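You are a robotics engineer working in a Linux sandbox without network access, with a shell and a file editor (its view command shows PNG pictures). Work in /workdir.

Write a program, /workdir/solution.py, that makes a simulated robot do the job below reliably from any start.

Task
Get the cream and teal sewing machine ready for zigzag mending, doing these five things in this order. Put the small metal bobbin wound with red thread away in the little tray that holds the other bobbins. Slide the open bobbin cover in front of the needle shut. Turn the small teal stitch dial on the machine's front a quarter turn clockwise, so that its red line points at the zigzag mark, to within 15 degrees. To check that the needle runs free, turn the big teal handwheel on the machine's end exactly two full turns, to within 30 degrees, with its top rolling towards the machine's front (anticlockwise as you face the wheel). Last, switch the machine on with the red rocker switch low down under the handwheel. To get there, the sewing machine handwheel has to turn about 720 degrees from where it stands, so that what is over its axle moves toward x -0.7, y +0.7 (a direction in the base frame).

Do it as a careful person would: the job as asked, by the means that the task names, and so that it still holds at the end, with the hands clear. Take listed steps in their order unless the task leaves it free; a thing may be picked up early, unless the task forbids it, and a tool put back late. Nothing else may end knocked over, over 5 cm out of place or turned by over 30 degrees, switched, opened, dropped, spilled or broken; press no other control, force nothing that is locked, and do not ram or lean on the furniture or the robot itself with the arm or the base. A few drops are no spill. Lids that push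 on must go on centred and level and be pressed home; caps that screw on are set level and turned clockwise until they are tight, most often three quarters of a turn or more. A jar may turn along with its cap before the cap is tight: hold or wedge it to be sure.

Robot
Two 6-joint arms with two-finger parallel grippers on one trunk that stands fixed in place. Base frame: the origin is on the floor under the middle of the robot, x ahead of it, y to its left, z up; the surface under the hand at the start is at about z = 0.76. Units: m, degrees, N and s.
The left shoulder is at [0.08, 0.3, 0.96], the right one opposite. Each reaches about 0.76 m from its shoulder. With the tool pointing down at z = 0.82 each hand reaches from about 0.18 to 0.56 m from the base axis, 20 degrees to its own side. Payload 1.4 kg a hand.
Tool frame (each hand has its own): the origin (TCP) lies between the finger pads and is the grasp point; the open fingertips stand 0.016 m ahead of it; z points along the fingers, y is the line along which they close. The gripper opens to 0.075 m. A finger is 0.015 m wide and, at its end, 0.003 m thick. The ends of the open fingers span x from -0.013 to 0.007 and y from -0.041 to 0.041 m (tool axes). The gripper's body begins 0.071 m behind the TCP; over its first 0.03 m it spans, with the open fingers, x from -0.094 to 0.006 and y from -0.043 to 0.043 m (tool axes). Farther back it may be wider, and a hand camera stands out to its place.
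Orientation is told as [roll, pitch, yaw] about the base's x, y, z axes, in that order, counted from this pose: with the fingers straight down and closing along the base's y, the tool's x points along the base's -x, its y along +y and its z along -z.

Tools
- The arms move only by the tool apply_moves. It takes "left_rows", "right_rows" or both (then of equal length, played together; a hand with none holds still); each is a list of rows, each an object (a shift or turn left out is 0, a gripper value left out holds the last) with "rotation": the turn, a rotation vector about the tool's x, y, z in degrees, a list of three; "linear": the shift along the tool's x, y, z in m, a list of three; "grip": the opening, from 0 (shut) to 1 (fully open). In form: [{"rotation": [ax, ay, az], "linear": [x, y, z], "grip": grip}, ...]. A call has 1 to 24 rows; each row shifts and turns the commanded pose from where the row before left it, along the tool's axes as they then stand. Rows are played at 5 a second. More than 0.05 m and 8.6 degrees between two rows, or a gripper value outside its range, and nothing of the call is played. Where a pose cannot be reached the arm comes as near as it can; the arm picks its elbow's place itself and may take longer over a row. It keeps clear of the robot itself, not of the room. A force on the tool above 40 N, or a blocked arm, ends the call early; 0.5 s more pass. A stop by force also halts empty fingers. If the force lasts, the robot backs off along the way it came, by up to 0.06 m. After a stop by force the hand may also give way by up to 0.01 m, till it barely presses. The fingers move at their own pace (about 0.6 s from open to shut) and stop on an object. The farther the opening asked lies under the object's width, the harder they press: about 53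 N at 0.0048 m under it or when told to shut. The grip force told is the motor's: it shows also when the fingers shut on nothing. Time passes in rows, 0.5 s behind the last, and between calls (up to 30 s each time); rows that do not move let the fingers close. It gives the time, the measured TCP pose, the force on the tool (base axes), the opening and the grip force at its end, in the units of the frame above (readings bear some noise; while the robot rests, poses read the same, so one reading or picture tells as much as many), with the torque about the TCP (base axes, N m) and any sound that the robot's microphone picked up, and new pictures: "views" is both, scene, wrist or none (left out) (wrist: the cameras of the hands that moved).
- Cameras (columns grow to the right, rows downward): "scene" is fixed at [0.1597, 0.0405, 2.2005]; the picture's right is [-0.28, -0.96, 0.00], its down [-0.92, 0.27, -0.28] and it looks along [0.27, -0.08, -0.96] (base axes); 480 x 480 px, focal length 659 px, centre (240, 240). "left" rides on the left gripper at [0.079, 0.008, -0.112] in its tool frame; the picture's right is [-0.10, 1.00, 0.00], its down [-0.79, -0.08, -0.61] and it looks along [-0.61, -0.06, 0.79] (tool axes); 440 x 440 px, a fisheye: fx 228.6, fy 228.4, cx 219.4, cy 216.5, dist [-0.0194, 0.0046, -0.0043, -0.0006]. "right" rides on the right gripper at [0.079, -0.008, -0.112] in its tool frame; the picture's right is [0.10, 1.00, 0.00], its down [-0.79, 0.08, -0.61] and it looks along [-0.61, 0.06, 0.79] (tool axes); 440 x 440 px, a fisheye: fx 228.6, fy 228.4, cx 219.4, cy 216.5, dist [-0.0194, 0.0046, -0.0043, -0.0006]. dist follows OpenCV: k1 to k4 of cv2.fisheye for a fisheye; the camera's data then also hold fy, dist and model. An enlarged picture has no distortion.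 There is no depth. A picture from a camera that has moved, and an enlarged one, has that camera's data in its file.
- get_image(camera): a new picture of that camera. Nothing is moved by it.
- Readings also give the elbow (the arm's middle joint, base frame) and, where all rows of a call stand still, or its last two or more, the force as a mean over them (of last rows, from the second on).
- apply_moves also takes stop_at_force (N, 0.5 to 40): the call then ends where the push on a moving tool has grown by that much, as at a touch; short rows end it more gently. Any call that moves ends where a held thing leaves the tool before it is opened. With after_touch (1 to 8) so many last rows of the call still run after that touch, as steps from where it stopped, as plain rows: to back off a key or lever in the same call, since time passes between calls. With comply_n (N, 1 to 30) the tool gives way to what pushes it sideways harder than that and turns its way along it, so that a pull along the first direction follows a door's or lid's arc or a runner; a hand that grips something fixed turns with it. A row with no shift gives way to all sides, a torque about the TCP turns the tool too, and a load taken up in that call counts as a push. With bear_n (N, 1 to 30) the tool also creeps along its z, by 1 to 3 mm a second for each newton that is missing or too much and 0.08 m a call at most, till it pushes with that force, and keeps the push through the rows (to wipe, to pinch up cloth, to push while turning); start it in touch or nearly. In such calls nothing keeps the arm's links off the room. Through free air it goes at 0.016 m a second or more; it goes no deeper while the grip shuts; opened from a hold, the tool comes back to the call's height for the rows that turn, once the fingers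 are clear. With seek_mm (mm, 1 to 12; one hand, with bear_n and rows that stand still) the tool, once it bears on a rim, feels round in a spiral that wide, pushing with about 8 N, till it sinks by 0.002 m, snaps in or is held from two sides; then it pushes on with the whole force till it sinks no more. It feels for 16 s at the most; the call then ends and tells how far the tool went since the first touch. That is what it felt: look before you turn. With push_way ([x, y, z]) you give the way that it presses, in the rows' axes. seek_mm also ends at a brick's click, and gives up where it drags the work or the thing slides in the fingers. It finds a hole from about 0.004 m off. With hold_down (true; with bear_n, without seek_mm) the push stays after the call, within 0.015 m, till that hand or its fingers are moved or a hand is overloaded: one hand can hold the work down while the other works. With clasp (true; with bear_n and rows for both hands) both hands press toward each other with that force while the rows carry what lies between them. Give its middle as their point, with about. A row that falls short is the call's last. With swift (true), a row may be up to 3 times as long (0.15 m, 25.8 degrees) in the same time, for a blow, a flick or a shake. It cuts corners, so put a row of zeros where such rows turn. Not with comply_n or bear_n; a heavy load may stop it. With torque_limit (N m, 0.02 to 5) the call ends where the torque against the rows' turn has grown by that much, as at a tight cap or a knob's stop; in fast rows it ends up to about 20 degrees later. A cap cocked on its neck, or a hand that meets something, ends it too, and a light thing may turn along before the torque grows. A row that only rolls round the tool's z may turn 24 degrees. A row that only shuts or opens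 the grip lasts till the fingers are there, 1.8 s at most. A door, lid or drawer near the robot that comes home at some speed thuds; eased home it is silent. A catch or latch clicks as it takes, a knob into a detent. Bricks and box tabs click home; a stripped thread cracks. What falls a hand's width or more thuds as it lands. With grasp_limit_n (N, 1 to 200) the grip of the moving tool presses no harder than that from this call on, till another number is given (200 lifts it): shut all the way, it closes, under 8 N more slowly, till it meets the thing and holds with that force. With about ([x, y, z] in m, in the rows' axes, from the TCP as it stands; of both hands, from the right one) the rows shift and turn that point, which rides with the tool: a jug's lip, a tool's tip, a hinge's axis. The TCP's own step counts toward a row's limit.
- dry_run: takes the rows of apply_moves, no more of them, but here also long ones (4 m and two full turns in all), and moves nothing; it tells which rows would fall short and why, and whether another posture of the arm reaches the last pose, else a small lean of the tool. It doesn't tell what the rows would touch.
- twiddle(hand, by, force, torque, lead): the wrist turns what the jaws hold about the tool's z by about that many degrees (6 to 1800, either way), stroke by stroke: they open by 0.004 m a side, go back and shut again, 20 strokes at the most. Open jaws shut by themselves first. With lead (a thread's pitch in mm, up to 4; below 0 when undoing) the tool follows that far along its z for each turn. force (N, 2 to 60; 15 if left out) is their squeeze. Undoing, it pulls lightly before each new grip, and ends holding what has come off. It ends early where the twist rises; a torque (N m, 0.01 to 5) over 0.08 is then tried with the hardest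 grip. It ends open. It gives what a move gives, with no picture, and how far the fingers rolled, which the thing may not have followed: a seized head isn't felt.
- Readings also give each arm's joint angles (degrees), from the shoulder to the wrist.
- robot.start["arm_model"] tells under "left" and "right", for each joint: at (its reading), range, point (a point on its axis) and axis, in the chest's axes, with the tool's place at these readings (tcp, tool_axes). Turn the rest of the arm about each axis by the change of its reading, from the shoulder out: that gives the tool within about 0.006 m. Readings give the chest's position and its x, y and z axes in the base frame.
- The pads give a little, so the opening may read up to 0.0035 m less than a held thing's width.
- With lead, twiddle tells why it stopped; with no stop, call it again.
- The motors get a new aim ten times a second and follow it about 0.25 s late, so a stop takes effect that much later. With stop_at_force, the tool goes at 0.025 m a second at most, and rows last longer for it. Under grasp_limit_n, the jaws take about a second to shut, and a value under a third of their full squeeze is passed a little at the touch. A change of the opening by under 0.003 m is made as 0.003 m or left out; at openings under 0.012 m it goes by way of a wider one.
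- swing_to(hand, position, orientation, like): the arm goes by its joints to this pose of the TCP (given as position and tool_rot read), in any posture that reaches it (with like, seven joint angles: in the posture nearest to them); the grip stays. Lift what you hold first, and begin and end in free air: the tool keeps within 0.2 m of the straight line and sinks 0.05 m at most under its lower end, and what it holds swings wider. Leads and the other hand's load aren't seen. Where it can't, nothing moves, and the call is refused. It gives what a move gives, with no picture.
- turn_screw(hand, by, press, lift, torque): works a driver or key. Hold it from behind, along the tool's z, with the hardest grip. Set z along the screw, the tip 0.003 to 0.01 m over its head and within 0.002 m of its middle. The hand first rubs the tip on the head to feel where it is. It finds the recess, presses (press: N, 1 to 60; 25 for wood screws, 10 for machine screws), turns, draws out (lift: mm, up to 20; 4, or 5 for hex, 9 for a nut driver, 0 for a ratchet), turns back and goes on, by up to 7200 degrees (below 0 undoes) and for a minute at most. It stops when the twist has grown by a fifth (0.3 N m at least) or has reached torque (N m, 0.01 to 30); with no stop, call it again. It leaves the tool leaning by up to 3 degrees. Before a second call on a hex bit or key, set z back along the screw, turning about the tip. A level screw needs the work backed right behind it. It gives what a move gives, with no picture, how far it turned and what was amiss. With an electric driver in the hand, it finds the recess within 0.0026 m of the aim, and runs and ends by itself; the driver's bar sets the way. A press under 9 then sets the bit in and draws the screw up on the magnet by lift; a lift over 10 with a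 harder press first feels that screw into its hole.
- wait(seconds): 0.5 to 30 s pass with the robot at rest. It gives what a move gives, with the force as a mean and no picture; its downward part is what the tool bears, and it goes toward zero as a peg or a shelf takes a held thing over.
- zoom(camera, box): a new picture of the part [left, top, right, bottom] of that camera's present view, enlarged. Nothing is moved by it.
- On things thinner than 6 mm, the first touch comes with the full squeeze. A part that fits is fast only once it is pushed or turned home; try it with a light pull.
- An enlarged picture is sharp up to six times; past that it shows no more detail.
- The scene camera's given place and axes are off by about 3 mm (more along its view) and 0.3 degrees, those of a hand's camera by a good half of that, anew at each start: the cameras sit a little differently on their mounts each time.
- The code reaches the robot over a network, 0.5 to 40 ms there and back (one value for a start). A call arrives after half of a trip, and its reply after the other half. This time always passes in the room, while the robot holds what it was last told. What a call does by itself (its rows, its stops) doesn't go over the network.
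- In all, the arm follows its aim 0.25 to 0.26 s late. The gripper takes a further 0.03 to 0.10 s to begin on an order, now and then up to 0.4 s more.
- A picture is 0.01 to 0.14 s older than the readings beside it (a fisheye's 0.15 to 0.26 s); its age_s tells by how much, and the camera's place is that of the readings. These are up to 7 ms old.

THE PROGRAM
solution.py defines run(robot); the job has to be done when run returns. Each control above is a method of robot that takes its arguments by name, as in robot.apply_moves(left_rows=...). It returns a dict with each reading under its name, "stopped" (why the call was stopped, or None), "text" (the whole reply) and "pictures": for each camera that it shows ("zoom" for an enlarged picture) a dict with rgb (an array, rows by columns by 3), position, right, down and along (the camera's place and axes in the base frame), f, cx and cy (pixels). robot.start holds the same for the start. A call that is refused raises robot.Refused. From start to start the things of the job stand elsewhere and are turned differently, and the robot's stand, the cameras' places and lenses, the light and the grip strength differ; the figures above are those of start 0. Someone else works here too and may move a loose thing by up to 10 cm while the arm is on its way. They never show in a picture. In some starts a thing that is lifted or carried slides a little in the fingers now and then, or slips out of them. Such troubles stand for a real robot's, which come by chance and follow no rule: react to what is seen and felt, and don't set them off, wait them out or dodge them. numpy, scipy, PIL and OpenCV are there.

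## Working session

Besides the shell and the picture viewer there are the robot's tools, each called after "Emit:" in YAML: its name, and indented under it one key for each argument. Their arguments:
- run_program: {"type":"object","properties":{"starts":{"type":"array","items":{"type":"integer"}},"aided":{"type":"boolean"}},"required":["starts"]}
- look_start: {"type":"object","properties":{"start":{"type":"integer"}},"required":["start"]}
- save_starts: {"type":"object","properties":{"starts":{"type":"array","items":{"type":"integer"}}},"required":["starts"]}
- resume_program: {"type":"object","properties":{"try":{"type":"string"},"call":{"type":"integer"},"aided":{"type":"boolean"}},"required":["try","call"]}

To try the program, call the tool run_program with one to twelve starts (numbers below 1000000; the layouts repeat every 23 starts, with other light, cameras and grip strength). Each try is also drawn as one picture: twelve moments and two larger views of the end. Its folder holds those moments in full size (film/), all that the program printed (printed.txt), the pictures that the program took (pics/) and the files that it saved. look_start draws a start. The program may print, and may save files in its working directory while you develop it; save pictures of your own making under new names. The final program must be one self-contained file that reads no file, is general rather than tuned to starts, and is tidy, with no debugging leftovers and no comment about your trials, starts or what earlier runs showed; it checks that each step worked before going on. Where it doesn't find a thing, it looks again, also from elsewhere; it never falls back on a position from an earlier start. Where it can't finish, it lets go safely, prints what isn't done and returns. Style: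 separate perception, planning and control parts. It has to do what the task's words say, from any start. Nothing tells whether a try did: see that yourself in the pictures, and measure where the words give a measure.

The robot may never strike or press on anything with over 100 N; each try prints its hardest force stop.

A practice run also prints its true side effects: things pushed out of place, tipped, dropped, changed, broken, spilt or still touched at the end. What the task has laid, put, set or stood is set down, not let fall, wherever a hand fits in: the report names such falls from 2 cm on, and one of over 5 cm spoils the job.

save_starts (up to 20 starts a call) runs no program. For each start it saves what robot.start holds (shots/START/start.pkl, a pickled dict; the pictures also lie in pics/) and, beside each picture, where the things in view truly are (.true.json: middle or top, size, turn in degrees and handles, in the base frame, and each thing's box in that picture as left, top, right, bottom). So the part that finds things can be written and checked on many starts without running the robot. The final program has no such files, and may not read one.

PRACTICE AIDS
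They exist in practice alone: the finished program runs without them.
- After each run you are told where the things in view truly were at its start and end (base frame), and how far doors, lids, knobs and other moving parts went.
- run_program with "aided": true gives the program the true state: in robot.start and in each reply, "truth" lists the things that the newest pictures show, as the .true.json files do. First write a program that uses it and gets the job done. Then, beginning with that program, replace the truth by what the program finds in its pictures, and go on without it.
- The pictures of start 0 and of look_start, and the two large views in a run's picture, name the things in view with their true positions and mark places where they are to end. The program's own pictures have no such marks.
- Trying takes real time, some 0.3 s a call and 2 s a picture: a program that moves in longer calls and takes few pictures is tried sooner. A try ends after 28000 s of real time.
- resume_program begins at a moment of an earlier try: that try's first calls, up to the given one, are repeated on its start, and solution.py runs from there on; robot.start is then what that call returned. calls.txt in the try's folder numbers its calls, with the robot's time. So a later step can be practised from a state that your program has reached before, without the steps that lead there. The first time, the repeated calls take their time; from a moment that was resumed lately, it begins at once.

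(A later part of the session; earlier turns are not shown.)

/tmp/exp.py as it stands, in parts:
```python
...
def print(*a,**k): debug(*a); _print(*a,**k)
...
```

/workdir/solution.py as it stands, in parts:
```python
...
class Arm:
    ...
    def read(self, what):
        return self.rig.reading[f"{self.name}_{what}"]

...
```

```bash
cd /workdir && sed -n 520,1060p solution.py
```

```text
        for tolerance in (6.0, 3.0, 1.5)[:3 * len(identity)]:
            miss = np.concatenate(self._misses(self.state))
            slope = np.array([np.concatenate(self._misses(self.state + 1e-3 * e)) - miss
                              for e in identity]) / 1e-3
            trust = 1 / (1 + (miss / tolerance) ** 2)
            self.covariance = np.linalg.inv((slope * trust) @ slope.T + identity)
            self.state = self.state - self.covariance @ (slope @ (trust * miss) + self.state)

    def refine(self, reaches=(5, 3, 2)):
        for reach in reaches:
            self._measure(reach)
            self._solve()
        return self

    def search(self, reach):
        """Fits from afar, led by no landmark, by each and by all, and keeps the best outcome."""
        first, outcomes, leads = self.state, [], self._landmarks(reach)
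        for lead in [[], *leads, sum(leads, [])]:
            self.state, self.matches = first, lead
            self._solve()
            self.matches = sum(self._landmarks(8), lead)
            self._solve()
            self.refine((5, 3))
            outcomes.append((self.merit(), self.state))
        self.state = max(outcomes, key=lambda outcome: outcome[0])[1]
        return self.refine((3, 2))

    def merit(self):
        miss = np.concatenate(self._misses(self.state))
        return float(np.sum(np.exp(-miss ** 2 / 4)) - 0.5 * self.state @ self.state)

    def support(self, *names):
        """How many outline points of the named parts, or of all, match, and what share that is."""
        counts = [(np.sum(np.abs(miss) < 2.5), m.sought)
                  for m, miss in zip(self.matches, self._misses(self.state)[1:])
                  if m.part.name in names or not names]
        matched, sought = np.sum([(0, 0)] + counts, axis=0)
        return int(matched), matched / max(sought, 1)

    def sees(self, *names, count=12, share=0.45):
        matched, matched_share = self.support(*names)
        return matched >= count and matched_share >= share


def mount_error(picture, gap):
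    """How the hand camera truly sits against its data, from where it sees the fingertips."""
    view = copy.copy(picture)
    view.mount = Pose()
    camera = Thing([], picture.mount, (0.0015,) * 3 + (0.15,) * 3)
    fit = Fit([view], camera, [make_fingers(gap)], spacing=1.5).refine((7, 5, 3, 2))
    return fit.pose(camera) @ picture.mount.inverse if fit.sees("finger", share=0.7) else Pose()


def guess_machine(picture):
    """The machine's rough pose in the base frame, from the teal head and ring on its top."""
    step = 0.006
    grid = level_grid((0.0, -0.9), (1.3, 0.9), 1.055, step)
    colours, seen = picture.colours_at(Pose(), grid)
    teal = ((tint(colours) > 0.1) & seen).astype(np.float32)
    cream = ((np.abs(tint(colours) + 0.04) < 0.07) & (colours.min(axis=-1) > 70) & seen)
    layers = [cv2.GaussianBlur(layer.astype(np.float32), (0, 0), 1.0) for layer in (teal, cream)]
    probes = [(0, x, y, 1) for x in (-0.035, 0.035) for y in (0.32, 0.355)]
    probes += [(0, 0.0147, 0.119, 4)]
    probes += [(1, x, y, 0.5) for x in (-0.03, 0.03) for y in (0.04, 0.07, 0.17, 0.23, 0.285)]
    best = (-1.0, None)
    for yaw in range(-180, 180, 3):
        score = 0
        for layer, x, y, weight in probes:
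            dx, dy, _ = rot(Z * yaw) @ (x, y - 0.2, 0) / step
            score += weight * cv2.warpAffine(layers[layer], np.float32([[1, 0, -dy], [0, 1, -dx]]),
                                             teal.shape[::-1])
        peak = np.unravel_index(np.argmax(score), score.shape)
        if score[peak] > best[0]:
            best = (score[peak], flat_pose(*grid[peak][:2], yaw) @ Pose(-0.2 * Y))
    return best[1]


def locate_machine(pictures, guess):
    """The machine's pose in the base frame, or None if the pictures don't bear it out."""
    machine = replace(make_machine(), pose=guess, slack=(0.02, 0.02, 0, 0, 0, 4))
    fit = Fit(pictures, Thing([], slack=(0, 0, 0.004, 0, 0, 0)), [machine]).search(10)
    good = fit.sees("head", "ring", count=20) and fit.sees("wheel", "dial", "slider", count=20)
    return fit.pose(machine) if good else None


def guess_trays(picture, carrier):
    """Likely poses of the tray on the desk in front of the machine, the best first."""
    step = 0.003
    grid = level_grid((-0.6, -0.35), (-0.04, 0.85), TRAY_RIM - 0.003, step)
    colours, seen = picture.colours_at(carrier, grid)
    bluish = np.clip((tint(colours) + 0.07) / 0.07, 0, 1) * (colours.min(axis=-1) > 45)
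    bluish = np.where(seen, bluish * (tint(colours) < 0.18), 0.3).astype(np.float32)
    patch = level_grid((-0.105, -0.105), (0.106, 0.106), 0, step)
    guesses = []
    for yaw in range(-90, 90, 6):
        beyond = np.max(np.abs(patch @ rot(Z * yaw))[..., :2] - TRAY_HALF, axis=-1)
        inner, outer = (beyond < 0) & (beyond > -0.012), (beyond > 0.003) & (beyond < 0.015)
        kernel = (inner / inner.sum() + (beyond < 0) / np.sum(beyond < 0)) / 2 - outer / outer.sum()
        score = cv2.filter2D(bluish, -1, kernel.astype(np.float32))
        peak = np.unravel_index(np.argmax(score), score.shape)
        guesses.append((score[peak], flat_pose(*grid[peak][:2], yaw)))
    distinct = []
    for score, pose in sorted(guesses, key=lambda guess: -guess[0]):
        if score > 0.3 and all(norm(pose.p - other.p) > 0.04 for other in distinct):
            distinct.append(pose)
    return distinct[:3]


def locate_tray(pictures, carrier):
    """The tray's pose, or None."""
    for guess in guess_trays(pictures[0], carrier):
        tray = make_tray(guess, 0.01)
        fit = Fit(pictures, Thing([], carrier, (0, 0, 0.006, 0, 0, 0)), [tray]).refine((6, 4, 3, 2))
        if fit.sees("tray", count=24, share=0.6):
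            return fit.pose(tray)
    return None


def free_spot(picture, carrier, tray):
    """The place on the tray's floor, in its frame, that has the most room, and that room."""
    step = 0.0005
    grid = level_grid(-TRAY_INNER_HALF, TRAY_INNER_HALF, TRAY_FLOOR, step)
    colours, seen = picture.colours_at(carrier, tray(grid + Z * BOBBIN_HEIGHT / 2))
    image = cv2.GaussianBlur(np.log(colours + 10), (0, 0), 1.5)
    slope = np.hypot(*np.gradient(image, axis=(0, 1))).max(axis=-1)
    plain = np.pad(seen & (slope < 0.025), 1).astype(np.uint8)
    room = cv2.distanceTransform(plain, cv2.DIST_L2, 5)[1:-1, 1:-1] * step
    peak = np.unravel_index(np.argmax(cv2.GaussianBlur(room, (0, 0), 6)), room.shape)
    return grid[peak], float(room[peak])


def red_rays(picture, carrier):
    """Sight lines to red patches on the desk that are no larger than the bobbin."""
    camera = carrier @ picture.mount
    red = (tint(cv2.GaussianBlur(picture.rgb, (0, 0), 0.7)) < -0.33) & (picture.free > 0)
    count, _, stats, middles = cv2.connectedComponentsWithStats(red.astype(np.uint8))
    for k in range(1, count):
        ray = camera.R @ picture.ray(middles[k] + 0.5)
        if ray[2] > -0.15:
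            continue
        scale = (DESK + BOBBIN_RADIUS - camera.p[2]) / ray[2] / picture.focal[0]
        if stats[k, 4] * scale ** 2 > 6e-6 and max(stats[k, 2:4]) * scale < 0.034:
            yield ray


def guess_bobbins(eye, ray, disturbed):
    """Poses and half heights of bobbins whose thread, or the hole in whose top, is on a ray."""
    rise = BOBBIN_HEIGHT / 2
    stances = [(np.eye(3), floor, rise) for floor in ((DESK, TRAY_RIM) if disturbed else (DESK,))]
    marks = [(*stance, Z * rise) for stance in stances]
    if disturbed:
        back = math.degrees(math.atan2(-ray[1], -ray[0]))
        stances += [(rot(Z * (back + turn)) @ rot(Y * 90), DESK, BOBBIN_RADIUS)
                    for turn in range(-80, 81, 20)]
    for R, floor, rise in stances:
        marks.append((R, floor, rise, 0.8 * BOBBIN_RADIUS * unit(R @ (-ray @ R * (1, 1, 0)))))
    for R, floor, rise, mark in marks:
        spot = eye + ray * (floor + rise + mark[2] - eye[2]) / ray[2]
        yield Pose(spot - mark, R), rise


def locate_bobbin(pictures, carrier, near, within, disturbed):
    """The red bobbin's foot near a place, or None. Disturbed, it may lie or stand on the rim."""
    eye, best = (carrier @ pictures[0].mount).p, (0.0, None)
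    for ray in itertools.chain(*(red_rays(picture, carrier) for picture in pictures)):
        for guess, rise in guess_bobbins(eye, ray, disturbed):
            if norm(guess.p - near) > within:
                continue
            bobbin = make_bobbin(guess)
            fit = Fit(pictures, Thing([], carrier), [bobbin], spacing=2.0).refine((4, 3, 2))
            if fit.sees(count=20, share=0.22) and fit.merit() > best[0]:
                best = (fit.merit(), fit.pose(bobbin).p - Z * rise)
    return best[1]


def display_lit(picture, carrier):
    """Whether the display shows a figure, or None if it is hidden."""
    y, z = np.meshgrid(*np.linspace(DISPLAY[0] + 0.002, DISPLAY[1] - 0.002, 60).T[1:])
    colours, seen = picture.colours_at(carrier, np.dstack([np.full_like(y, DISPLAY[0][0]), y, z]))
    brightness = cv2.GaussianBlur(colours.mean(axis=-1), (0, 0), 0.8)
    ground = cv2.morphologyEx(brightness, cv2.MORPH_CLOSE, np.ones((1, 11), np.uint8))
    ink = 1 - brightness[:, 6:-6] / ground[:, 6:-6]
    return bool(np.percentile(ink, 95) > 0.07) if seen.all() else None


def mark_angle(picture, carrier, knob):
    """How far a knob's mark is turned from the top, or None if it is hidden."""
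    angles = np.arange(360)
    spokes = np.array([rot(knob.axis * angle) @ Z for angle in angles])
    points = knob.face + np.linspace(*knob.mark_radii, 6)[:, None, None] * spokes
    colours, seen = picture.colours_at(carrier, points)
    cue = tint(colours)
    teal = np.median(cue[seen]) if seen.mean() > 0.4 else 0
    if teal < TEAL[0]:
        return None
    pale = np.median(np.where(seen & (colours.max(axis=-1) > 60), 1 - cue / teal, 0), axis=0)
    peak = np.argmax(pale)
    offsets = wrap(angles - peak)
    marked = pale > 0.5 * pale[peak]
    if pale[peak] < 0.45 or np.any(marked & (np.abs(offsets) > 30)):
        return None
    return float(wrap(peak + np.average(offsets[marked], weights=pale[marked])))

# --------------------------------------------------------------------------------------
# Planning
# --------------------------------------------------------------------------------------

JOINT_LOW = vec(-148, -88, 16, -88, 2, -118)
JOINT_HIGH = vec(173, 118, 175, 88, 178, 118)
DRAW_IN = vec(0, -25, 35, -10, 0, 0)  # takes the hand towards the shoulder
LEVEL_TOOL = np.array([Z * -1, Y, X]).T
TIP = vec(0, 0, 0.016)
FULL_GAP = 0.075
STAND_OFF = 0.04
CAMERA, SIGHT_LINE = vec(0.079, 0, -0.112), unit((-0.31, 0, 0.95))
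CAMERA_BALL = (0.088, 0, -0.125, 0.022)

# Boxes to keep out of, in the machine frame.
OBSTACLES = {
    **MACHINE_BOXES,
    "desk": ((-0.47, -0.9, 0.0), (0.3, 1.0, DESK)),
    "small things": ((-0.47, -0.05, DESK), (-0.09, 0.7, DESK + 0.017)),
    "wall": ((0.17, -1.0, 0.0), (0.6, 1.2, 2.0)),
    "spools": ((-0.29, -0.3, DESK), (-0.21, -0.05, 0.814)),
    "pin cushion": ((-0.21, -0.3, DESK), (-0.02, -0.16, 0.803)),
    "clothes": ((-0.025, -0.4, DESK), (0.2, -0.088, 0.847)),
    "far end": ((-0.14, 0.44, DESK), (0.2, 0.7, 0.87)),
}


def aimed(azimuth, dip, roll=0.0):
    """Tool axes with the fingers pointing to an azimuth and dipped below the level."""
    return rot(Z * azimuth) @ rot(Y * dip) @ LEVEL_TOOL @ rot(Z * roll)


def line(start, end, step=0.01, turn=3.0):
    """Poses on the straight way from one pose to another, without the first."""
    twist = start.twist_to(end)
    count = max(1, math.ceil(max(norm(twist[:3]) / step, norm(twist[3:]) / turn)))
    return [start.nudged(twist * k / count) for k in range(1, count + 1)]


def joint_line(start, end, step=4.0, least=1):
    count = max(least, math.ceil(np.abs(end - start).max() / step))
    return [start + (end - start) * k / count for k in range(1, count + 1)]


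def joint_margin(q):
    """Degrees left to the nearest end of a joint's range."""
    return float(min((q - JOINT_LOW).min(), (JOINT_HIGH - q).min()))


class Chain:
    """The kinematics of one arm in the base frame; `sign` is 1 on the right, -1 on the left."""
    SHOULDER, UPPER, FORE, LINK = 0.02, 0.264, vec(0.245, 0, 0.06), 0.074
    HAND = vec(0.044, 0, 0.1663)

    def __init__(self, sign):
        self.sign, self.root = sign, vec(0.06, -0.3 * sign, 0.96)

    def links(self, q):
        """The elbow's and both wrist joints' places, and the tool's pose."""
        R = rot(Z * self.sign * q[0])
        place, places = self.root + R @ X * self.SHOULDER, []
        for turn, link in zip(q[1:4] - (90, 0, 0), (X * self.UPPER, self.FORE, X * self.LINK)):
            R = R @ rot(Y * turn)
            place = place + R @ link
            places.append(place)
        R = R @ rot(Z * self.sign * (90 - q[4])) @ rot(X * self.sign * q[5]) @ LEVEL_TOOL
        return places, Pose(place + R @ self.HAND, R)

    def pose(self, q):
        return self.links(q)[1]

    def joints(self, pose):
        """The joint angles, elbow up, that give a pose; beyond the reach, a straight elbow."""
        wrist = pose(-self.HAND) - self.root
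        heading = math.degrees(math.atan2(wrist[1], wrist[0]))
        R = rot(Z * -heading) @ pose.R @ LEVEL_TOOL.T
        pitch, yaw = math.atan2(-R[2, 0], R[0, 0]), math.asin(np.clip(R[1, 0], -1, 1))
        roll = math.atan2(-R[1, 2], R[1, 1])
        out = math.hypot(*wrist[:2]) - self.SHOULDER - self.LINK * math.cos(pitch)
        up = wrist[2] + self.LINK * math.sin(pitch)
        fore = norm(self.FORE)
        cosine = (out ** 2 + up ** 2 - self.UPPER ** 2 - fore ** 2) / (2 * self.UPPER * fore)
        cosine = np.clip(cosine, -1, 1)
        bend = math.acos(cosine)
        rise = math.atan2(up, out) + math.atan2(fore * math.sin(bend), self.UPPER + fore * cosine)
        elbow = bend + math.atan2(self.FORE[2], self.FORE[0])
        rise, elbow, pitch, yaw, roll = np.degrees([rise, elbow, pitch, yaw, roll])
        return vec(self.sign * heading, 90 - rise, elbow, wrap(pitch + rise - elbow),
                   90 - self.sign * yaw, self.sign * roll)

    def jacobian(self, q):
        """The tool's twist for a degree of each joint."""
        here = self.pose(q)
        return np.array([here.twist_to(self.pose(q + 0.01 * e)) for e in np.eye(6)]).T / 0.01


def hand_balls(gap, tips):
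    """Balls (x, y, z, radius) that cover the hand, with or without its fingertips."""
    half = gap / 2
    balls = [CAMERA_BALL, (0.045, 0, -0.14, 0.015), (-0.044, 0, -0.125, 0.037)]
    for side in (-1, 1):
        balls += [(x, side * 0.038, z, 0.005) for x in (-0.09, -0.044, 0.002)
                  for z in (-0.07, -0.1)]
        balls += [(x, side * (half + 0.008), z, 0.008) for x, z in
                  ((-0.084, -0.056), (-0.06, -0.04), (-0.04, -0.025), (0, -0.03), (0, -0.055))]
        if tips:
            balls += [(x, side * (half + 0.001), z, 0.002) for x, z in
                      ((-0.005, 0.014), (0.005, 0.014), (-0.021, 0.0), (0.005, -0.008))]
    return np.array(balls)


class ArmModel:
    """An arm among the obstacles. Its poses are true ones in the machine frame.

    `station` is the machine's pose in the base frame. Sightings of the hand tell `offsets`, by
    which the joints stand off their readings, and `error`, the twist that is then left over.
    """
    DOUBT = vec(1, 1, 1, 3, 3, 3, 0.008, 0.008, 0.008)  # about the offsets and the arm's place
    SCATTER = vec(0.002, 0.002, 0.002, 0.7, 0.7, 0.7)  # of a sighting

    def __init__(self, sign):
        self.chain, self.station = Chain(sign), Pose()
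        self.offsets, self.error = np.zeros(6), np.zeros(6)
        self.equations = np.c_[np.diag(1 / self.DOUBT), np.zeros(9)]

    def pose(self, q):
        return (self.station.inverse @ self.chain.pose(q + self.offsets)).nudged(self.error)

    def joints(self, pose):
        return self.chain.joints(self.station @ pose.nudged(-self.error)) - self.offsets

    def learn(self, q, pose):
        """Takes in that the hand was seen at a pose."""
        twist = self.chain.pose(q).twist_to(self.station @ pose)
        equations = np.c_[self.chain.jacobian(q), np.eye(6, 3), twist] / self.SCATTER[:, None]
        self.equations = np.vstack([self.equations, equations])
        self.offsets = (np.linalg.pinv(self.equations[:, :-1]) @ self.equations[:, -1])[:6]
        self.error = (self.station.inverse @ self.chain.pose(q + self.offsets)).twist_to(pose)

    def clearance(self, q, gap=FULL_GAP, tips=True, but=None):
        boxes = np.array([box for name, box in OBSTACLES.items() if name != but])
        (elbow, outer, wrist), _ = self.chain.links(q)
        balls = hand_balls(gap, tips)
        arm = [elbow + (outer - elbow) * share for share in (0, 0.25, 0.5, 0.75, 1)] + [wrist]
        centres = np.vstack([self.pose(q)(balls[:, :3]), self.station.inverse(arm)])
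        distances = box_distance(centres[:, None], boxes[:, 0], boxes[:, 1]).min(axis=1)
        return float(np.min(distances - np.r_[balls[:, 3], [0.04] * len(arm)]))

    def strain(self, poses, space, **hand):
        """What it costs to work near the joints' ends or nearer than `space` to anything."""
        postures = [self.joints(pose) for pose in poses]
        margin = min(map(joint_margin, postures))
        if margin < 4:
            return np.inf
        least = min(self.clearance(q, **hand) for q in postures)
        if least < 0.2 * space:
            return np.inf
        elbow = min(q[2] for q in postures)
        return 60 * (max(0, 1 - margin / 15) ** 2 + max(0, (52 - elbow) / 17) ** 2
                     + 2 * max(0, 1 - least / space) ** 2)

    def path(self, start, goal, gap, margin=0.035):
        """Postures from one to another, by a detour if the direct way comes near anything."""
        def detours(q):
            tool = self.pose(q)
            shifts = (0.06 * Z, -0.06 * tool.R @ Z, 0.12 * Z - 0.06 * tool.R @ Z,
                      0.08 * Z - 0.12 * X, 0.2 * Z - 0.1 * X)
            options = [self.joints(tool.shifted(shift)) for shift in shifts] + [q + DRAW_IN]
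            return [[]] + [[option] for option in options if joint_margin(option) > 2]

        def length(stops):
            return np.abs(np.diff(stops, axis=0)).max(axis=1).sum()

        ends = [(self.pose(q)(TIP), self.clearance(q, gap)) for q in (start, goal)]

        def shortfall(q):
            """How far the clearance falls under the margin, or what the ends leave of it."""
            tip = self.pose(q)(TIP)
            needed = min(margin, *(free + 0.25 * norm(tip - end) for end, free in ends))
            return needed - self.clearance(q, gap)

        routes = [[start, *up, *down, goal] for up in detours(start) for down in detours(goal)]
        best = (0.4 * margin, None)
        for stops in sorted(routes, key=length):
            path = sum((joint_line(a, b) for a, b in zip(stops, stops[1:])), [])
            worst = max(map(shortfall, path))
            if worst < 0.004:
                return path
            best = min(best, (worst, path), key=lambda option: option[0])
        return best[1]


def ranked(options, cost):
    """The options of finite cost, the cheapest first."""
    costs = [cost(option) for option in options]
    return [options[k] for k in np.argsort(costs) if np.isfinite(costs[k])]


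def distinct(poses, apart, most=4):
    """The first poses that are turned well apart from each other."""
    kept = []
    for pose in poses:
        if len(kept) < most and all(norm(other.twist_to(pose)[3:]) > apart for other in kept):
            kept.append(pose)
    return kept


def angle_between(a, b):
    return math.degrees(math.acos(np.clip(unit(a) @ unit(b), -1, 1)))


def viewpoints(arm, joints, focus, facing, distance=0.2):
    """Hand poses from which the camera sees a point from about one side, the best first."""
    def cost(pose):
        slant = angle_between(-facing, pose.R @ SIGHT_LINE)
        way = np.abs(arm.joints(pose) - joints).max()
        return np.inf if slant > 55 else slant + 0.1 * way + arm.strain([pose], 0.05)

    turns = itertools.product(range(-60, 91, 15), range(-15, 91, 15), range(-90, 91, 45))
    views = [Pose(focus - R @ (CAMERA + distance * SIGHT_LINE), R)
             for R in itertools.starmap(aimed, turns)]
    return distinct(ranked(views, cost), 28)


class Push(Pose):
    """The tool pose that has the leading corner of a fingertip at a point.

    Of two corners that are about equally far ahead, the lower one counts as leading. The shut
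    hand pushes with both fingers; the open one reaches a little farther with its lower finger.
    """

    def __init__(self, point, R, way, gap):
        self.point, self.way, self.gap = point, way, gap
        self.fingertip = TIP - Y * np.sign(R[2, 1]) * 0.52 * gap
        corner = X * 0.006 * np.clip(5 * (way - 0.3 * Z) @ R @ X, -1, 1)
        super().__init__(point - R @ (self.fingertip + corner), R)

    def approach(self):
        """The poses that lead up to it: where to look from, and where the run-up begins."""
        return self.shifted(0.03 * Z - STAND_OFF * self.way), self.shifted(-0.022 * self.way)


def pushes(arm, point, way, travel, but=None, leeway=0.0, gaps=(0.0,), slips_at=90):
    """Ways to push at a point, or `leeway` beside it if that is easier; the best first.

    Fingers that slant by more than `slips_at` bear with their smooth sides, a last resort.
    """
    def cost(push):
        slant = angle_between(way, push.R @ Z)
        if slant > 66 or push.gap and abs(push.R[2, 1]) < 0.8:
            return np.inf
        stages = [*push.approach(), push, push.shifted(way * travel)]
        return (slant ** 2 / 100 + 150 * (slant > slips_at) + 500 * norm(push.point - point)
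                + 40 * push.gap + arm.strain(stages, 0.025, gap=push.gap, tips=False, but=but))

    heading, across = round(math.degrees(math.atan2(way[1], way[0]))), np.cross(Z, way)
    turns = itertools.product(range(heading - 65, heading + 66, 5), range(0, 51, 5),
                              range(-105, 106, 15))
    options = [Push(point + across * shift, R, way, gap) for R in itertools.starmap(aimed, turns)
               for shift in {-leeway, 0.0, leeway} for gap in gaps]
    return distinct(ranked(options, cost), 15)


def pinch_at(foot, R):
    """The tool pose that has a small thing between the pads, the fingertips just off its floor."""
    lowest = min((R @ (TIP + X * x))[2] for x in (-0.006, 0.006))
    return Pose(vec(*(foot - R @ Z * 0.01)[:2], foot[2] + 0.002 - lowest), R)


def pinching_axes(arm, foot, goal, tray, gap):
    """Tool axes for carrying the bobbin upright from its foot to a goal, the best first."""
    tips = [TIP + (x, side * (gap / 2 + 0.004), 0) for x in (-0.01, 0.008) for side in (-1, 1)]

    def cost(pose):
        stages = [pinch_at(place + Z * up, pose.R) for place in (foot, goal) for up in (0, 0.06)]
        beyond = np.abs(tray.inverse(stages[0](tips)))[:, :2] - TRAY_HALF
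        cameras = tray.inverse([stage(CAMERA_BALL[:3]) for stage in stages])
        headroom = box_distance(cameras, (*-TRAY_HALF, 0), (*TRAY_HALF, DESK + 0.017)).min()
        cramped = (max(0, 1 - beyond.max(axis=1).min() / 0.008)
                   + 2 * max(0, 1 - (headroom - CAMERA_BALL[3]) / 0.015))
        return (0.5 * angle_between(pose.R @ Z, -Z) + 40 * cramped
                + arm.strain(stages, 0.025, gap=gap, tips=False, but="small things"))

    turns = itertools.product(range(-120, 151, 10), range(40, 91, 5))
    poses = ranked([Pose(R=R) for R in itertools.starmap(aimed, turns)], cost)
    return [pose.R for pose in distinct(poses, 15)]


@dataclass(eq=False)
class KnobGrip:
    """A pinch across a knob, and the angles between which it can turn.

    The fingers are tilted off the knob's axis, and their tips end `bite` beyond it.
    """
    knob: Knob
    tilt: float
    bite: float
    first: float = 0.0
    last: float = 0.0

    @property
    def span(self):
        return self.last - self.first

    def pose(self, angle, off=0.0):
        """The hand's pose at an angle, drawn off the knob by some way along its axis."""
        inward, pad = self.knob.inward, TIP - (0.002, 0, self.bite)
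        R = np.array([-Z, np.cross(Z, inward), inward]).T @ rot(Y * -self.tilt)
        ahead = max(inward @ R @ (TIP + X * x - pad) for x in (-0.006, 0.006))
        centre = self.knob.face + inward * (self.knob.height - 0.005 - ahead - off)
        return self.turned(Pose(centre - R @ pad, R), angle)

    def turned(self, pose, angle):
        return pose.turned_about(self.knob.face, self.knob.axis * angle)


def knob_grips(arm, knob, wanted=100):
    """Ways to pinch a knob with their costs; long strokes and a square, deep hold cost least."""
    options, angles = [], np.arange(-200, 201, 5)
    for tilt, (bite, risk) in itertools.product(range(-30, 71, 10), ((0.012, 0), (0.005, 12))):
        grip = KnobGrip(knob, tilt, bite)
        costs = [arm.strain([grip.pose(angle), grip.pose(angle, STAND_OFF)], 0.02,
                            tips=False, but=knob.name) for angle in angles]
        for first, last in itertools.combinations(range(len(angles)), 2):
            span, worst = angles[last] - angles[first], max(costs[first:last + 1])
            if 20 <= span <= wanted and worst < 60:
                options.append((0.3 * abs(tilt) + risk + worst - span,
                                replace(grip, first=angles[first], last=angles[last])))
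    best = {}
    for cost, grip in sorted(options, key=lambda option: option[0]):
        best.setdefault((grip.tilt, grip.bite), (cost, grip))
    return list(best.values())

# --------------------------------------------------------------------------------------
# Control
# --------------------------------------------------------------------------------------

FINGERS_DOWN = np.diag([-1.0, 1.0, -1.0])
```

```bash
cd /workdir && sed -n 1060,1420p solution.py
```

```text
FINGERS_DOWN = np.diag([-1.0, 1.0, -1.0])
JOINT_LAG = vec(0.15, 0.6, 0.45, 0.4, 0.18, 0.28)  # degrees by which friction holds joints back
JOINT_STIFFNESS = vec(80, 80, 80, 15, 15, 15)  # N m for a radian
LINK_GIVE = 0.1  # the links' give, which the readings don't show, as a share of the joints'
LIGHT_PUSH, MOST_PUSH = 6.0, 30.0
OVERRUN = 0.012  # how far a push may go past where its end is believed to be
STRETCHED = 30.0  # the elbow angle under which the hand can no longer be kept on a line
LOST = (0.01,) * 3 + (3.5,) * 3  # how far the hand may be from its reading before a sighting


class Trouble(Exception):
    """A step can't go on as planned."""


class NoWay(Trouble):
    """An arm can't get to a pose, and hasn't moved."""


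class Stopped(Trouble):
    """The robot ended a move early."""


class Rig:
    """The robot and its latest readings."""

    def __init__(self, robot):
        self.robot, self.reading, self.clicks = robot, robot.start, 0
        self.gains = {name: colour_gains(data) for name, data in robot.start["pictures"].items()}
        self.arms = [Arm(self, "left", -1), Arm(self, "right", 1)]

    def call(self, control, **arguments):
        try:
            return getattr(self.robot, control)(**arguments)
        except self.robot.Refused as refusal:
            raise Trouble(f"the robot refused {control}: {refusal}") from refusal

    def move(self, control, **arguments):
        self.reading = self.call(control, **arguments)
        self.clicks += "click" in str(self.reading.get("heard"))
        return self.reading["stopped"]

    def arms_by(self, point):
        """The arms, the one nearer to a point first."""
        return sorted(self.arms, key=lambda arm: norm(arm.chain.root - arm.model.station(point)))

    def make_way_for(self, arm):
        for other in self.arms:
            if other is not arm:
                other.park()

    def picture(self, camera, carrier=None, box=None):
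        if box is None:
            data, grain = self.call("get_image", camera=camera)["pictures"][camera], 1.0
        else:
            data, grain = self.call("zoom", camera=camera, box=box)["pictures"]["zoom"], 1.5
        return Picture(data, self.gains[camera], carrier, grain)


class Arm:
    """One arm with its hand and camera. Poses are true ones in the machine frame."""

    def __init__(self, rig, name, sign):
        self.rig, self.name, self.model = rig, name, ArmModel(sign)
        self.chain, self.aim = self.model.chain, self.joints
        self.rest = self.chain.joints(Pose((0.3, -0.38 * sign, 1.04), aimed(0, 60)))
        self.sighted, self.view, self.adrift = None, [], False
        self.lens = Picture(rig.reading["pictures"][name], carrier=self.reported)
        self.mount_error = mount_error(self.lens, self.gap)

    def read(self, what):
        return self.rig.reading[f"{self.name}_{what}"]

    @property
    def reported(self):
        turn = Rotation.from_euler("xyz", self.read("tool_rot"), degrees=True).as_matrix()
        return Pose(self.read("position"), turn @ FINGERS_DOWN)

    @property
    def joints(self):
        return np.delete(np.array(self.read("joint angles"), float), 2)

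    @property
    def gap(self):
        return self.read("finger_gap")

    @property
    def rounding(self):
        """What the rounded joint readings lack of the reported pose."""
        return self.chain.pose(self.joints).inverse @ self.reported

    @property
    def pose(self):
        return self.model.pose(self.joints) @ self.rounding

    @property
    def tip(self):
        return self.pose(TIP)

    def posture(self, pose, within=0.015):
        """The joint readings at which the hand has this pose."""
        q = np.clip(self.model.joints(pose), JOINT_LOW + 1, JOINT_HIGH - 1)
        if norm(self.model.pose(q).p - pose.p) > within:
            raise NoWay(f"the {self.name} arm doesn't reach that far")
        return q

    def play(self, aims, grip=None, rest=1, **options):
        """Commands joint angles, a row each."""
        rows, poses = [], [self.chain.pose(q) for q in [self.aim, *aims]]
        for start, end in zip(poses, poses[1:]):
            steps = [start] + line(start, end, 0.045, 8.0)
            for step in (a.inverse @ b for a, b in zip(steps, steps[1:])):
                rows.append({"linear": step.p.tolist(), "rotation": rotvec(step.R).tolist()})
        rows += [{"linear": [0, 0, 0]} for _ in range(rest)]
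        if grip is not None:
            rows[0]["grip"] = float(np.clip(grip / FULL_GAP, 0, 1))
        for k in range(0, len(rows), 24):
            options[f"{self.name}_rows"] = rows[k:k + 24]
            reason = self.rig.move("apply_moves", **options)
            if reason:
                self.aim, self.adrift = self.joints, True
                raise Stopped(reason)
        self.aim = [self.aim, *aims][-1]

    def follow(self, path, grip=None):
        """Runs through postures, each joint's command leading by what its friction takes."""
        aims, last = [], self.joints
        lead = np.clip(self.aim - last, -JOINT_LAG, JOINT_LAG)
        for q in path:
            lead = np.clip(lead + 5 * (q - last), -JOINT_LAG, JOINT_LAG)
            aims.append(q + lead)
            last = q
        self.play(aims, grip)

    def trace(self, poses):
        self.follow([self.posture(pose) for pose in poses])

    def ease(self, aim):
        """Changes the command slowly enough for the arm not to swing."""
        self.play(joint_line(self.aim, aim, 0.8, least=3))

    def settle(self, pose, tolerance=0.0012, tries=4):
        """Takes up what the joints still lack of a pose."""
        target = self.posture(pose)
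        for _ in range(tries):
            if norm(self.tip - pose(TIP)) < tolerance:
                break
            lack, lead = target - self.joints, self.aim - self.joints
            way = np.sign(lack)
            aim = target + way * np.clip(way * lead, 0.7 * JOINT_LAG, 3 * JOINT_LAG + 1)
            self.ease(np.where(np.abs(lack) > 0.07, aim, self.aim))

    def step_to(self, pose):
        """Shifts each joint's command by what the joint lacks of a pose nearby."""
        self.ease(self.aim + self.posture(pose) - self.joints)

    def creep(self, pose):
        """Moves along a line in short steps, each making up for what the last one lacked."""
        for stage in line(self.pose, pose, 0.012):
            self.step_to(stage)

    def glide(self, pose, step=0.01, tolerance=0.0012):
        """Moves the hand along a straight line through free air."""
        self.trace(line(self.pose, pose, step))
        self.settle(pose, tolerance)

    def travel(self, pose, gap=None):
        """Moves the hand to a pose, round whatever is in the way, and sets the gap as it leaves."""
        path = self.model.path(self.joints, self.posture(pose, 0.04),
                               self.gap if gap is None else gap)
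        if path is None:
            raise NoWay(f"no free way for the {self.name} arm")
        self.follow(path, gap)
        slack = 2 * JOINT_LAG + 0.5
        self.aim = np.clip(self.aim, self.joints - slack, self.joints + slack)
        if self.adrift:
            self.anchor()

    def anchor(self):
        """Commands the present pose outright, since a stop leaves the command unknown."""
        present = self.joints
        with contextlib.suppress(Trouble):
            self.rig.move("swing_to", hand=self.name, position=list(self.read("position")),
                          orientation=list(self.read("tool_rot")),
                          like=list(self.read("joint angles")))
            self.aim, self.adrift = present, False

    def park(self):
        if np.abs(self.joints - self.rest).max() > 10:
            self.travel(self.model.pose(self.rest))

    def grip(self, gap, **options):
        with contextlib.suppress(Stopped):
            self.play([], gap, **options)

    def look(self, focus, half=75):
        """Comes to rest, then takes the camera's whole view and an enlarged one round a point."""
        self.rig.move("wait", seconds=0.8)
        boxes = None, self.lens.box_round(self.pose, focus, half)
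        self.view = [self.rig.picture(self.name, self.reported, box) for box in boxes]
        for picture in self.view:
            picture.mount = self.mount_error @ picture.mount
            picture.hide_hand(self.gap)
        return self.view

    @property
    def carrier(self):
        """The hand as believed, the less surely the farther it went since it last sighted."""
        way = np.inf if self.sighted is None else np.abs(self.joints - self.sighted).max()
        return Thing([], self.pose, tuple(np.multiply(LOST, min(1.0, 0.2 + way / 80))))

    def sight(self, focus, names=(), things=(), half=75):
        """Looks at the machine and corrects the hand's pose; None if the parts aren't found."""
        fit = Fit(self.look(focus, half), self.carrier, [make_machine(), *things])
        doubt = min(1.0, max(body.slack[0] for body in fit.bodies) / LOST[0])
        fit.search(round(30 * doubt) + 4)
        if not fit.sees(*names):
            return None
        self.model.learn(self.joints, fit.pose(fit.carrier) @ self.rounding.inverse)
        self.sighted = self.joints
        return fit

    def tour(self, focus, facing, distance=0.2, gap=None):
        """Yields at one viewpoint after another, leaving out those that it can't get to."""
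        for pose in viewpoints(self.model, self.joints, focus, facing, distance):
            with contextlib.suppress(NoWay):
                self.travel(pose, gap)
                yield pose

    def inspect(self, focus, facing, measure, what):
        """Looks from one place after another until a measurement comes of it."""
        for _ in self.tour(focus, facing):
            result = measure()
            if result is not None:
                return result
        raise Trouble(f"can't make out {what}")

    def find_bearings(self):
        """Makes the first sighting from where much of the machine is in view."""
        if self.sighted is None:
            focus = vec(-0.06, np.clip(self.pose.p[1], 0.06, 0.3), 0.9)
            self.inspect(focus, unit((-1, 0, 0.5)), lambda: self.sight(focus, ["head", "dial"]),
                         "the machine")

    def line_up(self, pose, focus, names, things=()):
        """Gets close to a pose by sight, looking again after any larger correction."""
        for _ in range(3):
            if not self.sight(focus, names, things):
                raise Trouble(f"lost sight of the {names[0]}")
            miss = norm(self.tip - pose(TIP))
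            self.glide(pose, tolerance=0.004)
            if miss < 0.012:
                return
        raise Trouble(f"can't line up with the {names[0]}")

    def press(self, pose, fingertip, force, lead, pace):
        """Aims the joints past a pose so that a fingertip exerts a force; gives its true place."""
        q, force = self.posture(pose), self.model.station.R @ force
        jacobian = self.chain.jacobian(q)
        torques = (np.degrees(jacobian[:3].T @ force)
                   + jacobian[3:].T @ np.cross(self.chain.pose(q).R @ fingertip, force))
        bend = np.degrees(torques / JOINT_STIFFNESS)
        self.play(joint_line(self.aim, q + lead + (1 + LINK_GIVE) * bend, pace), rest=0)
        self.rig.move("wait", seconds=0.5)
        give = self.model.pose(q + LINK_GIVE * bend)(fingertip) - self.model.pose(q)(fingertip)
        return self.pose(fingertip) - give

    def run_up(self, pose, way):
        """Nears a pose in steps, so that each joint's lead settles to what its friction takes."""
        self.trace([pose.shifted(way * (way @ (self.tip - pose(TIP)) + 0.003))])
        for along in np.linspace(way @ (self.tip - pose(TIP)), -0.003, 6)[1:]:
            self.step_to(pose.shifted(way * along))

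    def slide_in(self, pose, way, depth):
        """Covers the last `depth` to a pose without forcing; tells whether it got there."""
        self.run_up(pose.shifted(-way * depth), way)
        lead = self.aim - self.joints
        self.play([self.posture(step) + lead for step in line(self.pose, pose, 0.004)])
        return way @ (pose(TIP) - self.tip) < 0.007

    def push(self, push, travel, surplus, leap):
        """Pushes on, harder while it sticks, up to a click or to `surplus` N at the travel's end.

        Above a light push the force grows by an extra `leap` N a step.
        """
        way, tip, clicks = push.way, push.fingertip, self.rig.clicks
        force = sliding_force = lift = 0.0
        self.run_up(push, way)
        gone, lead = way @ (self.pose(tip) - push(tip)), self.aim - self.joints
        straightest = min(STRETCHED, self.joints[2] - 5)
        for _ in range(60):
            before, step = gone, 0.004 if 0 < gone < travel - 0.01 else 0.002
            target, pace = push.shifted(way * (gone + step)), 0.3 + 0.025 * force
            offset = self.press(target, tip, way * force + Z * lift, lead, pace) - push(tip)
            gone, lift = way @ offset, np.clip(lift - 120 * offset[2], -1.5, 1.5)
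            stuck, limit = np.clip(1 - (gone - before) / step, -1, 1), MOST_PUSH
            if stuck < 0.5:
                sliding_force = force
            if gone > 0.7 * travel:
                limit = min(limit, 1.25 * sliding_force + surplus)
            if (self.rig.clicks > clicks or force >= limit or gone > travel + OVERRUN
                    or self.joints[2] < straightest):
                break
            rise = 1.2 + 0.025 * force ** 2 + (leap if force > LIGHT_PUSH else 0.0)
            force = np.clip(force + stuck * rise, 0.0, limit)
        self.press(push.shifted(way * (gone - 0.008)), tip, np.zeros(3), 0.0, 1.0)

# --------------------------------------------------------------------------------------
# The job
# --------------------------------------------------------------------------------------

class Step:
    """A part of the job. `do` may be called again after trouble, and ends with its own check."""
    title = ""

    def __init__(self, rig):
        self.rig, self.arm = rig, None

    def use(self, arm):
        self.rig.make_way_for(arm)
        self.arm = arm

    def choose(self, point, plan, attempt):
        """One of the options that `plan` gives the nearest arm that has any, by turns."""
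        for arm in self.rig.arms_by(point):
            options = plan(arm.model)
            if options:
                self.use(arm)
                return options[attempt % len(options)]
        raise Trouble("it is out of reach")


class PushStep(Step):
    """A step that pushes a part of the machine with the fingertips."""

    def __init__(self, rig):
        super().__init__(rig)
        self.way_out, self.leap = None, 0.0

    def poke(self, choose_push, travel, surplus, name, things=()):
        """Pushes in a way that is chosen anew once the hand has been sighted near the part."""
        for _ in range(2):
            push = choose_push()
            arm, (stand_off, start) = self.arm, push.approach()
            arm.travel(stand_off, push.gap)
            arm.line_up(stand_off, push.point, [name], things)
        self.way_out = stand_off
        arm.glide(start, tolerance=0.006)
        arm.line_up(start, push.point, [name], things)
        try:
            arm.push(push, travel, surplus, self.leap)
        except Stopped:  # a hand that stays put under a slowly growing push counts as blocked
            self.leap += 7.0
        arm.trace(line(arm.pose, start))
        self.let_go()

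    def let_go(self):
        if self.way_out:
            self.arm.trace(line(self.arm.pose, self.way_out))
            self.way_out = None
```

```bash
cd /workdir && sed -n 1420,1762p solution.py
```

```text
class StowBobbin(Step):
    """Finds the bobbin and a free place in the tray, and carries it there low over the desk."""
    title = "put the red bobbin in the tray"
    SEARCH = [(-0.22, 0.28), (-0.2, 0.12), (-0.22, 0.45), (-0.34, 0.28), (-0.34, 0.1), (-0.2, 0.0)]
    GAP, HOVER, CARRY = 0.035, 0.05, DESK + 0.037

    def __init__(self, rig):
        super().__init__(rig)
        self.tray = self.foot = self.taken_at = None
        self.disturbed = False

    def find_bobbin(self, near, within):
        """The bobbin's foot in the arm's latest view, or None."""
        return locate_bobbin(self.arm.view, self.arm.pose, near, within, self.disturbed)

    def search(self):
        """Looks over the desk, from place to place, until it has seen the tray and the bobbin."""
        tray = foot = None
        places = [vec(x, y, DESK) for x, y in self.SEARCH]
        for focus in places if self.foot is None else [self.foot] + places:
            self.use(self.rig.arms_by(focus)[0])
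            arm = self.arm
            arm.find_bearings()
            for _ in itertools.islice(arm.tour(focus, unit((-0.5, 0, 1)), 0.22, FULL_GAP), 2):
                arm.sight(focus, half=100)
                tray = tray or locate_tray(arm.view, arm.pose)
                foot = self.find_bobbin(focus, 0.3) if foot is None else foot
                if tray and foot is not None:
                    self.tray, self.foot = tray, foot
                    return
        raise Trouble("can't find the bobbin" if tray else "can't find the tray")

    def stowed(self):
        return np.all(np.abs(self.tray.inverse(self.foot)[:2]) < TRAY_INNER_HALF - 0.004)

    def sight_tray(self, focus, slack, half=75):
        tray = make_tray(self.tray, slack)
        fit = self.arm.sight(focus, ["tray"], [tray], half)
        if fit:
            self.tray = fit.pose(tray)
        return fit

    def measure_spot(self):
        if not self.sight_tray(self.tray(Z * TRAY_FLOOR), 0.004, 100):
            return None
        spot, room = free_spot(self.arm.view[-1], self.arm.pose, self.tray)
        return spot if room > BOBBIN_RADIUS + 0.003 else None

    def close_in(self, R, offset, tolerance):
        """Brings the fingers by sight to some offset from the bobbin."""
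        arm = self.arm
        arm.glide(pinch_at(self.foot + offset, R))
        for _ in range(4):
            arm.sight(self.foot, things=[make_tray(self.tray, 0.0015)], half=60)
            foot = self.find_bobbin(self.foot, 0.035)
            if foot is None:
                raise Trouble("the bobbin is no longer where it was")
            self.foot, pose = foot, pinch_at(foot + offset, R)
            miss = norm(arm.tip - pose(TIP))
            arm.glide(pose)
            if miss < tolerance:
                return
        raise Trouble("can't line up with the bobbin")

    def pick(self, R):
        """Comes down by sight, the last bit along the fingers so as not to land on the rim."""
        arm = self.arm
        arm.travel(pinch_at(self.foot + Z * self.HOVER, R), self.GAP)
        self.close_in(R, Z * self.HOVER, 0.015)
        self.close_in(R, R @ Z / R[2, 2] * 0.012, 0.005)
        self.disturbed = True
        arm.glide(pinch_at(self.foot, R), 0.005)
        arm.grip(0, grasp_limit_n=25)
        self.check_hold()
        self.taken_at = arm.pose

    def holds(self):
        return 0.007 < self.arm.gap < 2 * BOBBIN_RADIUS + 0.004

    def check_hold(self):
        if not self.holds():
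            raise Trouble("the bobbin isn't between the fingers")

    def holding_at(self, foot):
        return self.taken_at.shifted(foot - self.foot)

    def carry_over(self, place):
        """Lifts the bobbin just clear of the tray and what is in it, and takes it over a place."""
        arm, above = self.arm, self.holding_at(vec(*place[:2], self.CARRY))
        lack = above.p[2] - arm.pose.p[2]
        if lack > 0.006:
            arm.glide(arm.pose.shifted(Z * lack), 0.005, 0.003)
        arm.creep(above)
        self.check_hold()

    def place(self, spot):
        arm = self.arm
        for _ in range(3):
            self.carry_over(self.tray(spot))
            if not any(self.sight_tray(self.tray(spot), slack) for slack in (0.0015, 0.008)):
                raise Trouble("the tray is no longer where it was")
            down = self.holding_at(self.tray(spot))
            if norm((arm.tip - down(TIP))[:2]) < 0.004:
                break
        arm.glide(down.shifted(Z * 0.012), 0.005)
        arm.glide(down.shifted(Z * 0.002), 0.003)
        arm.trace(line(arm.pose, down.shifted(Z * -0.001), 0.002))
        if arm.pose.p[2] > down.p[2] + 0.007:
            raise Trouble("the bobbin doesn't get down to the tray's floor")
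        self.foot = self.tray(spot)
        self.release()

    def release(self):
        arm, self.taken_at = self.arm, None
        arm.grip(max(arm.gap + 0.007, 2 * BOBBIN_RADIUS + 0.005), rest=3)
        arm.trace(line(arm.pose, arm.pose.shifted(Z * self.HOVER), 0.006))

    def do(self, attempt):
        if self.taken_at:
            self.let_go()
        self.search()
        if self.stowed():
            return
        spot = self.arm.inspect(self.tray(Z * TRAY_FLOOR), Z, self.measure_spot,
                                "a free place in the tray")
        R = self.choose(self.foot, lambda model: pinching_axes(
            model, self.foot, self.tray(spot), self.tray, self.GAP), attempt // 2)
        self.arm.find_bearings()
        self.pick(R)
        self.place(spot)
        self.search()
        if not self.stowed():
            raise Trouble("the bobbin isn't in the tray")

    def let_go(self):
        """Sets the bobbin back where it was taken from, if it is still held, and opens."""
        arm = self.arm
        if self.taken_at:
            arm.grip(0, rest=5)
        if self.taken_at and self.holds():
            self.carry_over(self.foot)
            arm.glide(self.taken_at, 0.004, 0.002)
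        if arm:
            self.release()


class ShutCover(PushStep):
    """Pushes the cover home by its tab, and measures by sight how far it is still open."""
    title = "slide the bobbin cover shut"

    def measure(self):
        cover = make_cover(COVER_TRAVEL / 2, COVER_TRAVEL / 2)
        fit = self.arm.sight(TAB_SHUT - X * COVER_TRAVEL / 3, ["tab"], [cover], 85)
        return -fit.pose(cover).p[0] if fit and fit.sees("plate") else None

    def opening(self):
        return self.arm.inspect(TAB_SHUT, unit((-1, 0, 1.2)), self.measure, "the cover")

    def do(self, attempt):
        """Each further attempt pushes harder at the end, and leaves the measure more slack."""
        self.use(self.rig.arms_by(TAB_SHUT)[0])
        opening, slack = self.opening(), min(0.0007 + 0.0004 * attempt, 0.002)
        if opening < slack:
            return
        point, leeway = TAB_SHUT - X * opening, 0.009 if opening > 0.01 else 0.011

        def plan(model):
            return pushes(model, point, X, opening + 0.004, "cover", leeway, (0.0, FULL_GAP), 32)

        self.poke(lambda: self.choose(point, plan, attempt // 2), opening, 4 + 4 * attempt, "tab",
                  [make_cover(opening, 0.001)])
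        if self.opening() > slack:
            raise Trouble("the cover isn't quite shut")


class TurnKnob(Step):
    """Turns a knob in strokes, and keeps count of its angle by the mark on its face."""
    BATCH = 240.0

    def __init__(self, rig, title, knob, goal, tolerance, from_top):
        super().__init__(rig)
        self.title, self.knob, self.goal, self.tolerance = title, knob, goal, tolerance
        self.grip, self.mark = None, 0.0 if from_top else None
        self.turned = self.uncounted = 0.0
        self.setbacks = collections.Counter()

    def read_mark(self):
        fit = self.arm.sight(self.knob.face, [self.knob.name])
        return fit and mark_angle(fit.pictures[-1], self.arm.pose, self.knob)

    def count(self):
        mark = self.arm.inspect(self.knob.face, -self.knob.inward, self.read_mark,
                                f"the mark on the {self.knob.name}")
        if self.mark is not None:
            self.turned += self.uncounted / 2 + wrap(mark - self.mark - self.uncounted / 2)
        self.mark, self.uncounted = mark, 0.0

    def take_hold(self, angle):
        """Slides the open fingers over the knob, anew if one catches on its edge, and shuts."""
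        arm, knob = self.arm, self.knob
        hold, stand_off = self.grip.pose(angle), self.grip.pose(angle, STAND_OFF)
        arm.find_bearings()
        arm.travel(stand_off, FULL_GAP)
        for _ in range(4):
            arm.line_up(stand_off, knob.face, [knob.name])
            if arm.slide_in(hold, knob.inward, knob.height - 0.005):
                break
            arm.trace(line(arm.pose, stand_off))
        else:
            raise Trouble(f"the fingers catch on the {knob.name}")
        arm.settle(hold, 0.002)
        arm.grip(0, grasp_limit_n=25)
        if abs(arm.gap - knob.width) > 0.005:
            raise Trouble(f"the fingers missed the {knob.name}")

    def stroke(self, size):
        """Turns in short steps, each from where the knob holds the hand, with no joint hurried."""
        arm, first, steps = self.arm, self.arm.pose, math.ceil(abs(size) / 16)
        self.uncounted += size
        for k in range(1, steps + 1):
            step = size * k / steps - first.twist_to(arm.pose)[3:] @ self.knob.axis
            sweep = np.abs(arm.posture(self.grip.turned(arm.pose, step)) - arm.joints).max()
            angles = np.linspace(0, step, max(3, math.ceil(sweep / 3)) + 1)[1:]
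            arm.trace([self.grip.turned(arm.pose, angle) for angle in angles])

    def turn(self, lack):
        """Turns by what is lacking if one stroke does that, or else by a countable part of it."""
        self.choose_grip()
        rest = lack if abs(lack) <= self.grip.span else min(0.85 * lack, self.BATCH)
        while rest:
            size = rest / math.ceil(abs(rest) / self.grip.span)
            self.take_hold((self.grip.first + self.grip.last - size) / 2)
            self.stroke(size)
            self.let_go()
            self.choose_grip()
            rest -= size

    def choose_grip(self):
        """Takes the cheapest grip, counting against each the trouble that it has given."""
        options = [(cost + 8 * self.setbacks[grip.tilt, grip.bite], arm, grip)
                   for arm in self.rig.arms for cost, grip in knob_grips(arm.model, self.knob)]
        if not options:
            raise Trouble(f"the {self.knob.name} is out of reach")
        _, arm, self.grip = min(options, key=lambda option: option[0])
        self.use(arm)

    def do(self, attempt):
        if self.grip:
            self.setbacks[self.grip.tilt, self.grip.bite] += 1
        self.choose_grip()
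        self.count()
        for _ in range(8):
            lack = self.goal - self.turned
            if abs(lack) < self.tolerance:
                return
            self.turn(lack)
            self.count()
        raise Trouble(f"the {self.knob.name} doesn't follow the hand")

    def let_go(self):
        """Opens, and leaves the knob along its axis so as not to drag it round."""
        arm = self.arm
        if arm:
            arm.grip(FULL_GAP)
            if norm(arm.tip - self.knob.face) < STAND_OFF:
                arm.trace(line(arm.pose, arm.pose.shifted(-self.knob.inward * STAND_OFF)))


class SwitchOn(PushStep):
    """Presses the top of the rocker, and checks that the display lights up."""
    title = "switch the machine on"

    def measure(self):
        arm = self.arm
        fit = arm.sight(np.mean(DISPLAY, axis=0), ["display", "dial"], half=50)
        return fit and display_lit(fit.pictures[-1], arm.pose)

    def is_on(self):
        return self.arm.inspect(np.mean(DISPLAY, axis=0), -X, self.measure, "the display")

    def do(self, attempt):
        def plan(model):
            return pushes(model, SWITCH_TOP, ROCKER_TILT @ Y, 0.004)

        self.use(self.rig.arms_by(SWITCH_TOP)[0])
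        if attempt and self.is_on():
            return
        self.poke(lambda: self.choose(SWITCH_TOP, plan, attempt // 4), 0.002, MOST_PUSH, "switch")
        if not self.is_on():
            raise Trouble("the display stays dark")


def find_machine(rig):
    """The machine's pose, from the first view that shows it well enough."""
    def views():
        yield Picture(rig.robot.start["pictures"]["scene"], rig.gains["scene"])
        for arm in rig.arms:
            lookout = Pose(arm.chain.root + (0.2, -0.08 * arm.chain.sign, 0.35), aimed(0, 65))
            arm.follow(joint_line(arm.joints, arm.chain.joints(lookout)))
        for camera in ("scene", "left", "right"):
            yield rig.picture(camera)

    for arm in rig.arms:
        arm.trace(line(arm.pose, arm.pose.shifted(0.08 * Z), 0.025))
    for picture in views():
        station = locate_machine([picture], guess_machine(picture))
        if station:
            return station
    raise Trouble("can't find the sewing machine")


def carry_out(step, attempts=12):
    """Tries a step until its check passes; gives the last trouble if it never does."""
    for attempt in range(attempts):
        try:
            step.do(attempt)
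            return None
        except Trouble as trouble:
            print(f"Trying to {step.title}: {trouble}.")
            last = trouble
        with contextlib.suppress(Trouble):
            step.let_go()
    return last


def run(robot):
    rig = Rig(robot)
    steps = [StowBobbin(rig), ShutCover(rig),
             TurnKnob(rig, "set the dial to zigzag", DIAL, 90, 7, from_top=True),
             TurnKnob(rig, "turn the handwheel twice round", WHEEL, 720, 12, from_top=False),
             SwitchOn(rig)]
    try:
        station = find_machine(rig)
        for arm in rig.arms:
            arm.model.station = station
        while steps and not carry_out(steps[0]):
            steps.pop(0)
        for arm in rig.arms:
            arm.park()
    except Trouble as trouble:
        print(f"Stopped: {trouble}.")
    print("Not done: " + "; ".join(step.title for step in steps) + "." if steps else "All done.")
```

```bash
cd /workdir && cp solution.py dev/final_046.py && python - <<'E'
import ast,re,collections
src=open('solution.py').read()
t=ast.parse(src)
names=set()
for n in ast.walk(t):
    if isinstance(n,(ast.FunctionDef,ast.ClassDef)): names.add(n.name)
    if isinstance(n,ast.Name) and isinstance(n.ctx,ast.Store): names.add(n.id)
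    if isinstance(n,ast.Attribute) and isinstance(n.ctx,ast.Store): names.add(n.attr)
    if isinstance(n,ast.alias): names.add((n.asname or n.name))
    if isinstance(n,ast.arg): names.add(n.arg)
c=collections.Counter(re.findall(r'\w+',src))
print([n for n in names if c[n]<2])
print([(s,s%23) for s in (3009,4024,5000,6003,7020,8005,9001,10017,11008,12016)])
E
```

```text
['__call__', '__matmul__']
[(3009, 19), (4024, 22), (5000, 9), (6003, 0), (7020, 5), (8005, 1), (9001, 8), (10017, 12), (11008, 14), (12016, 10)]
```

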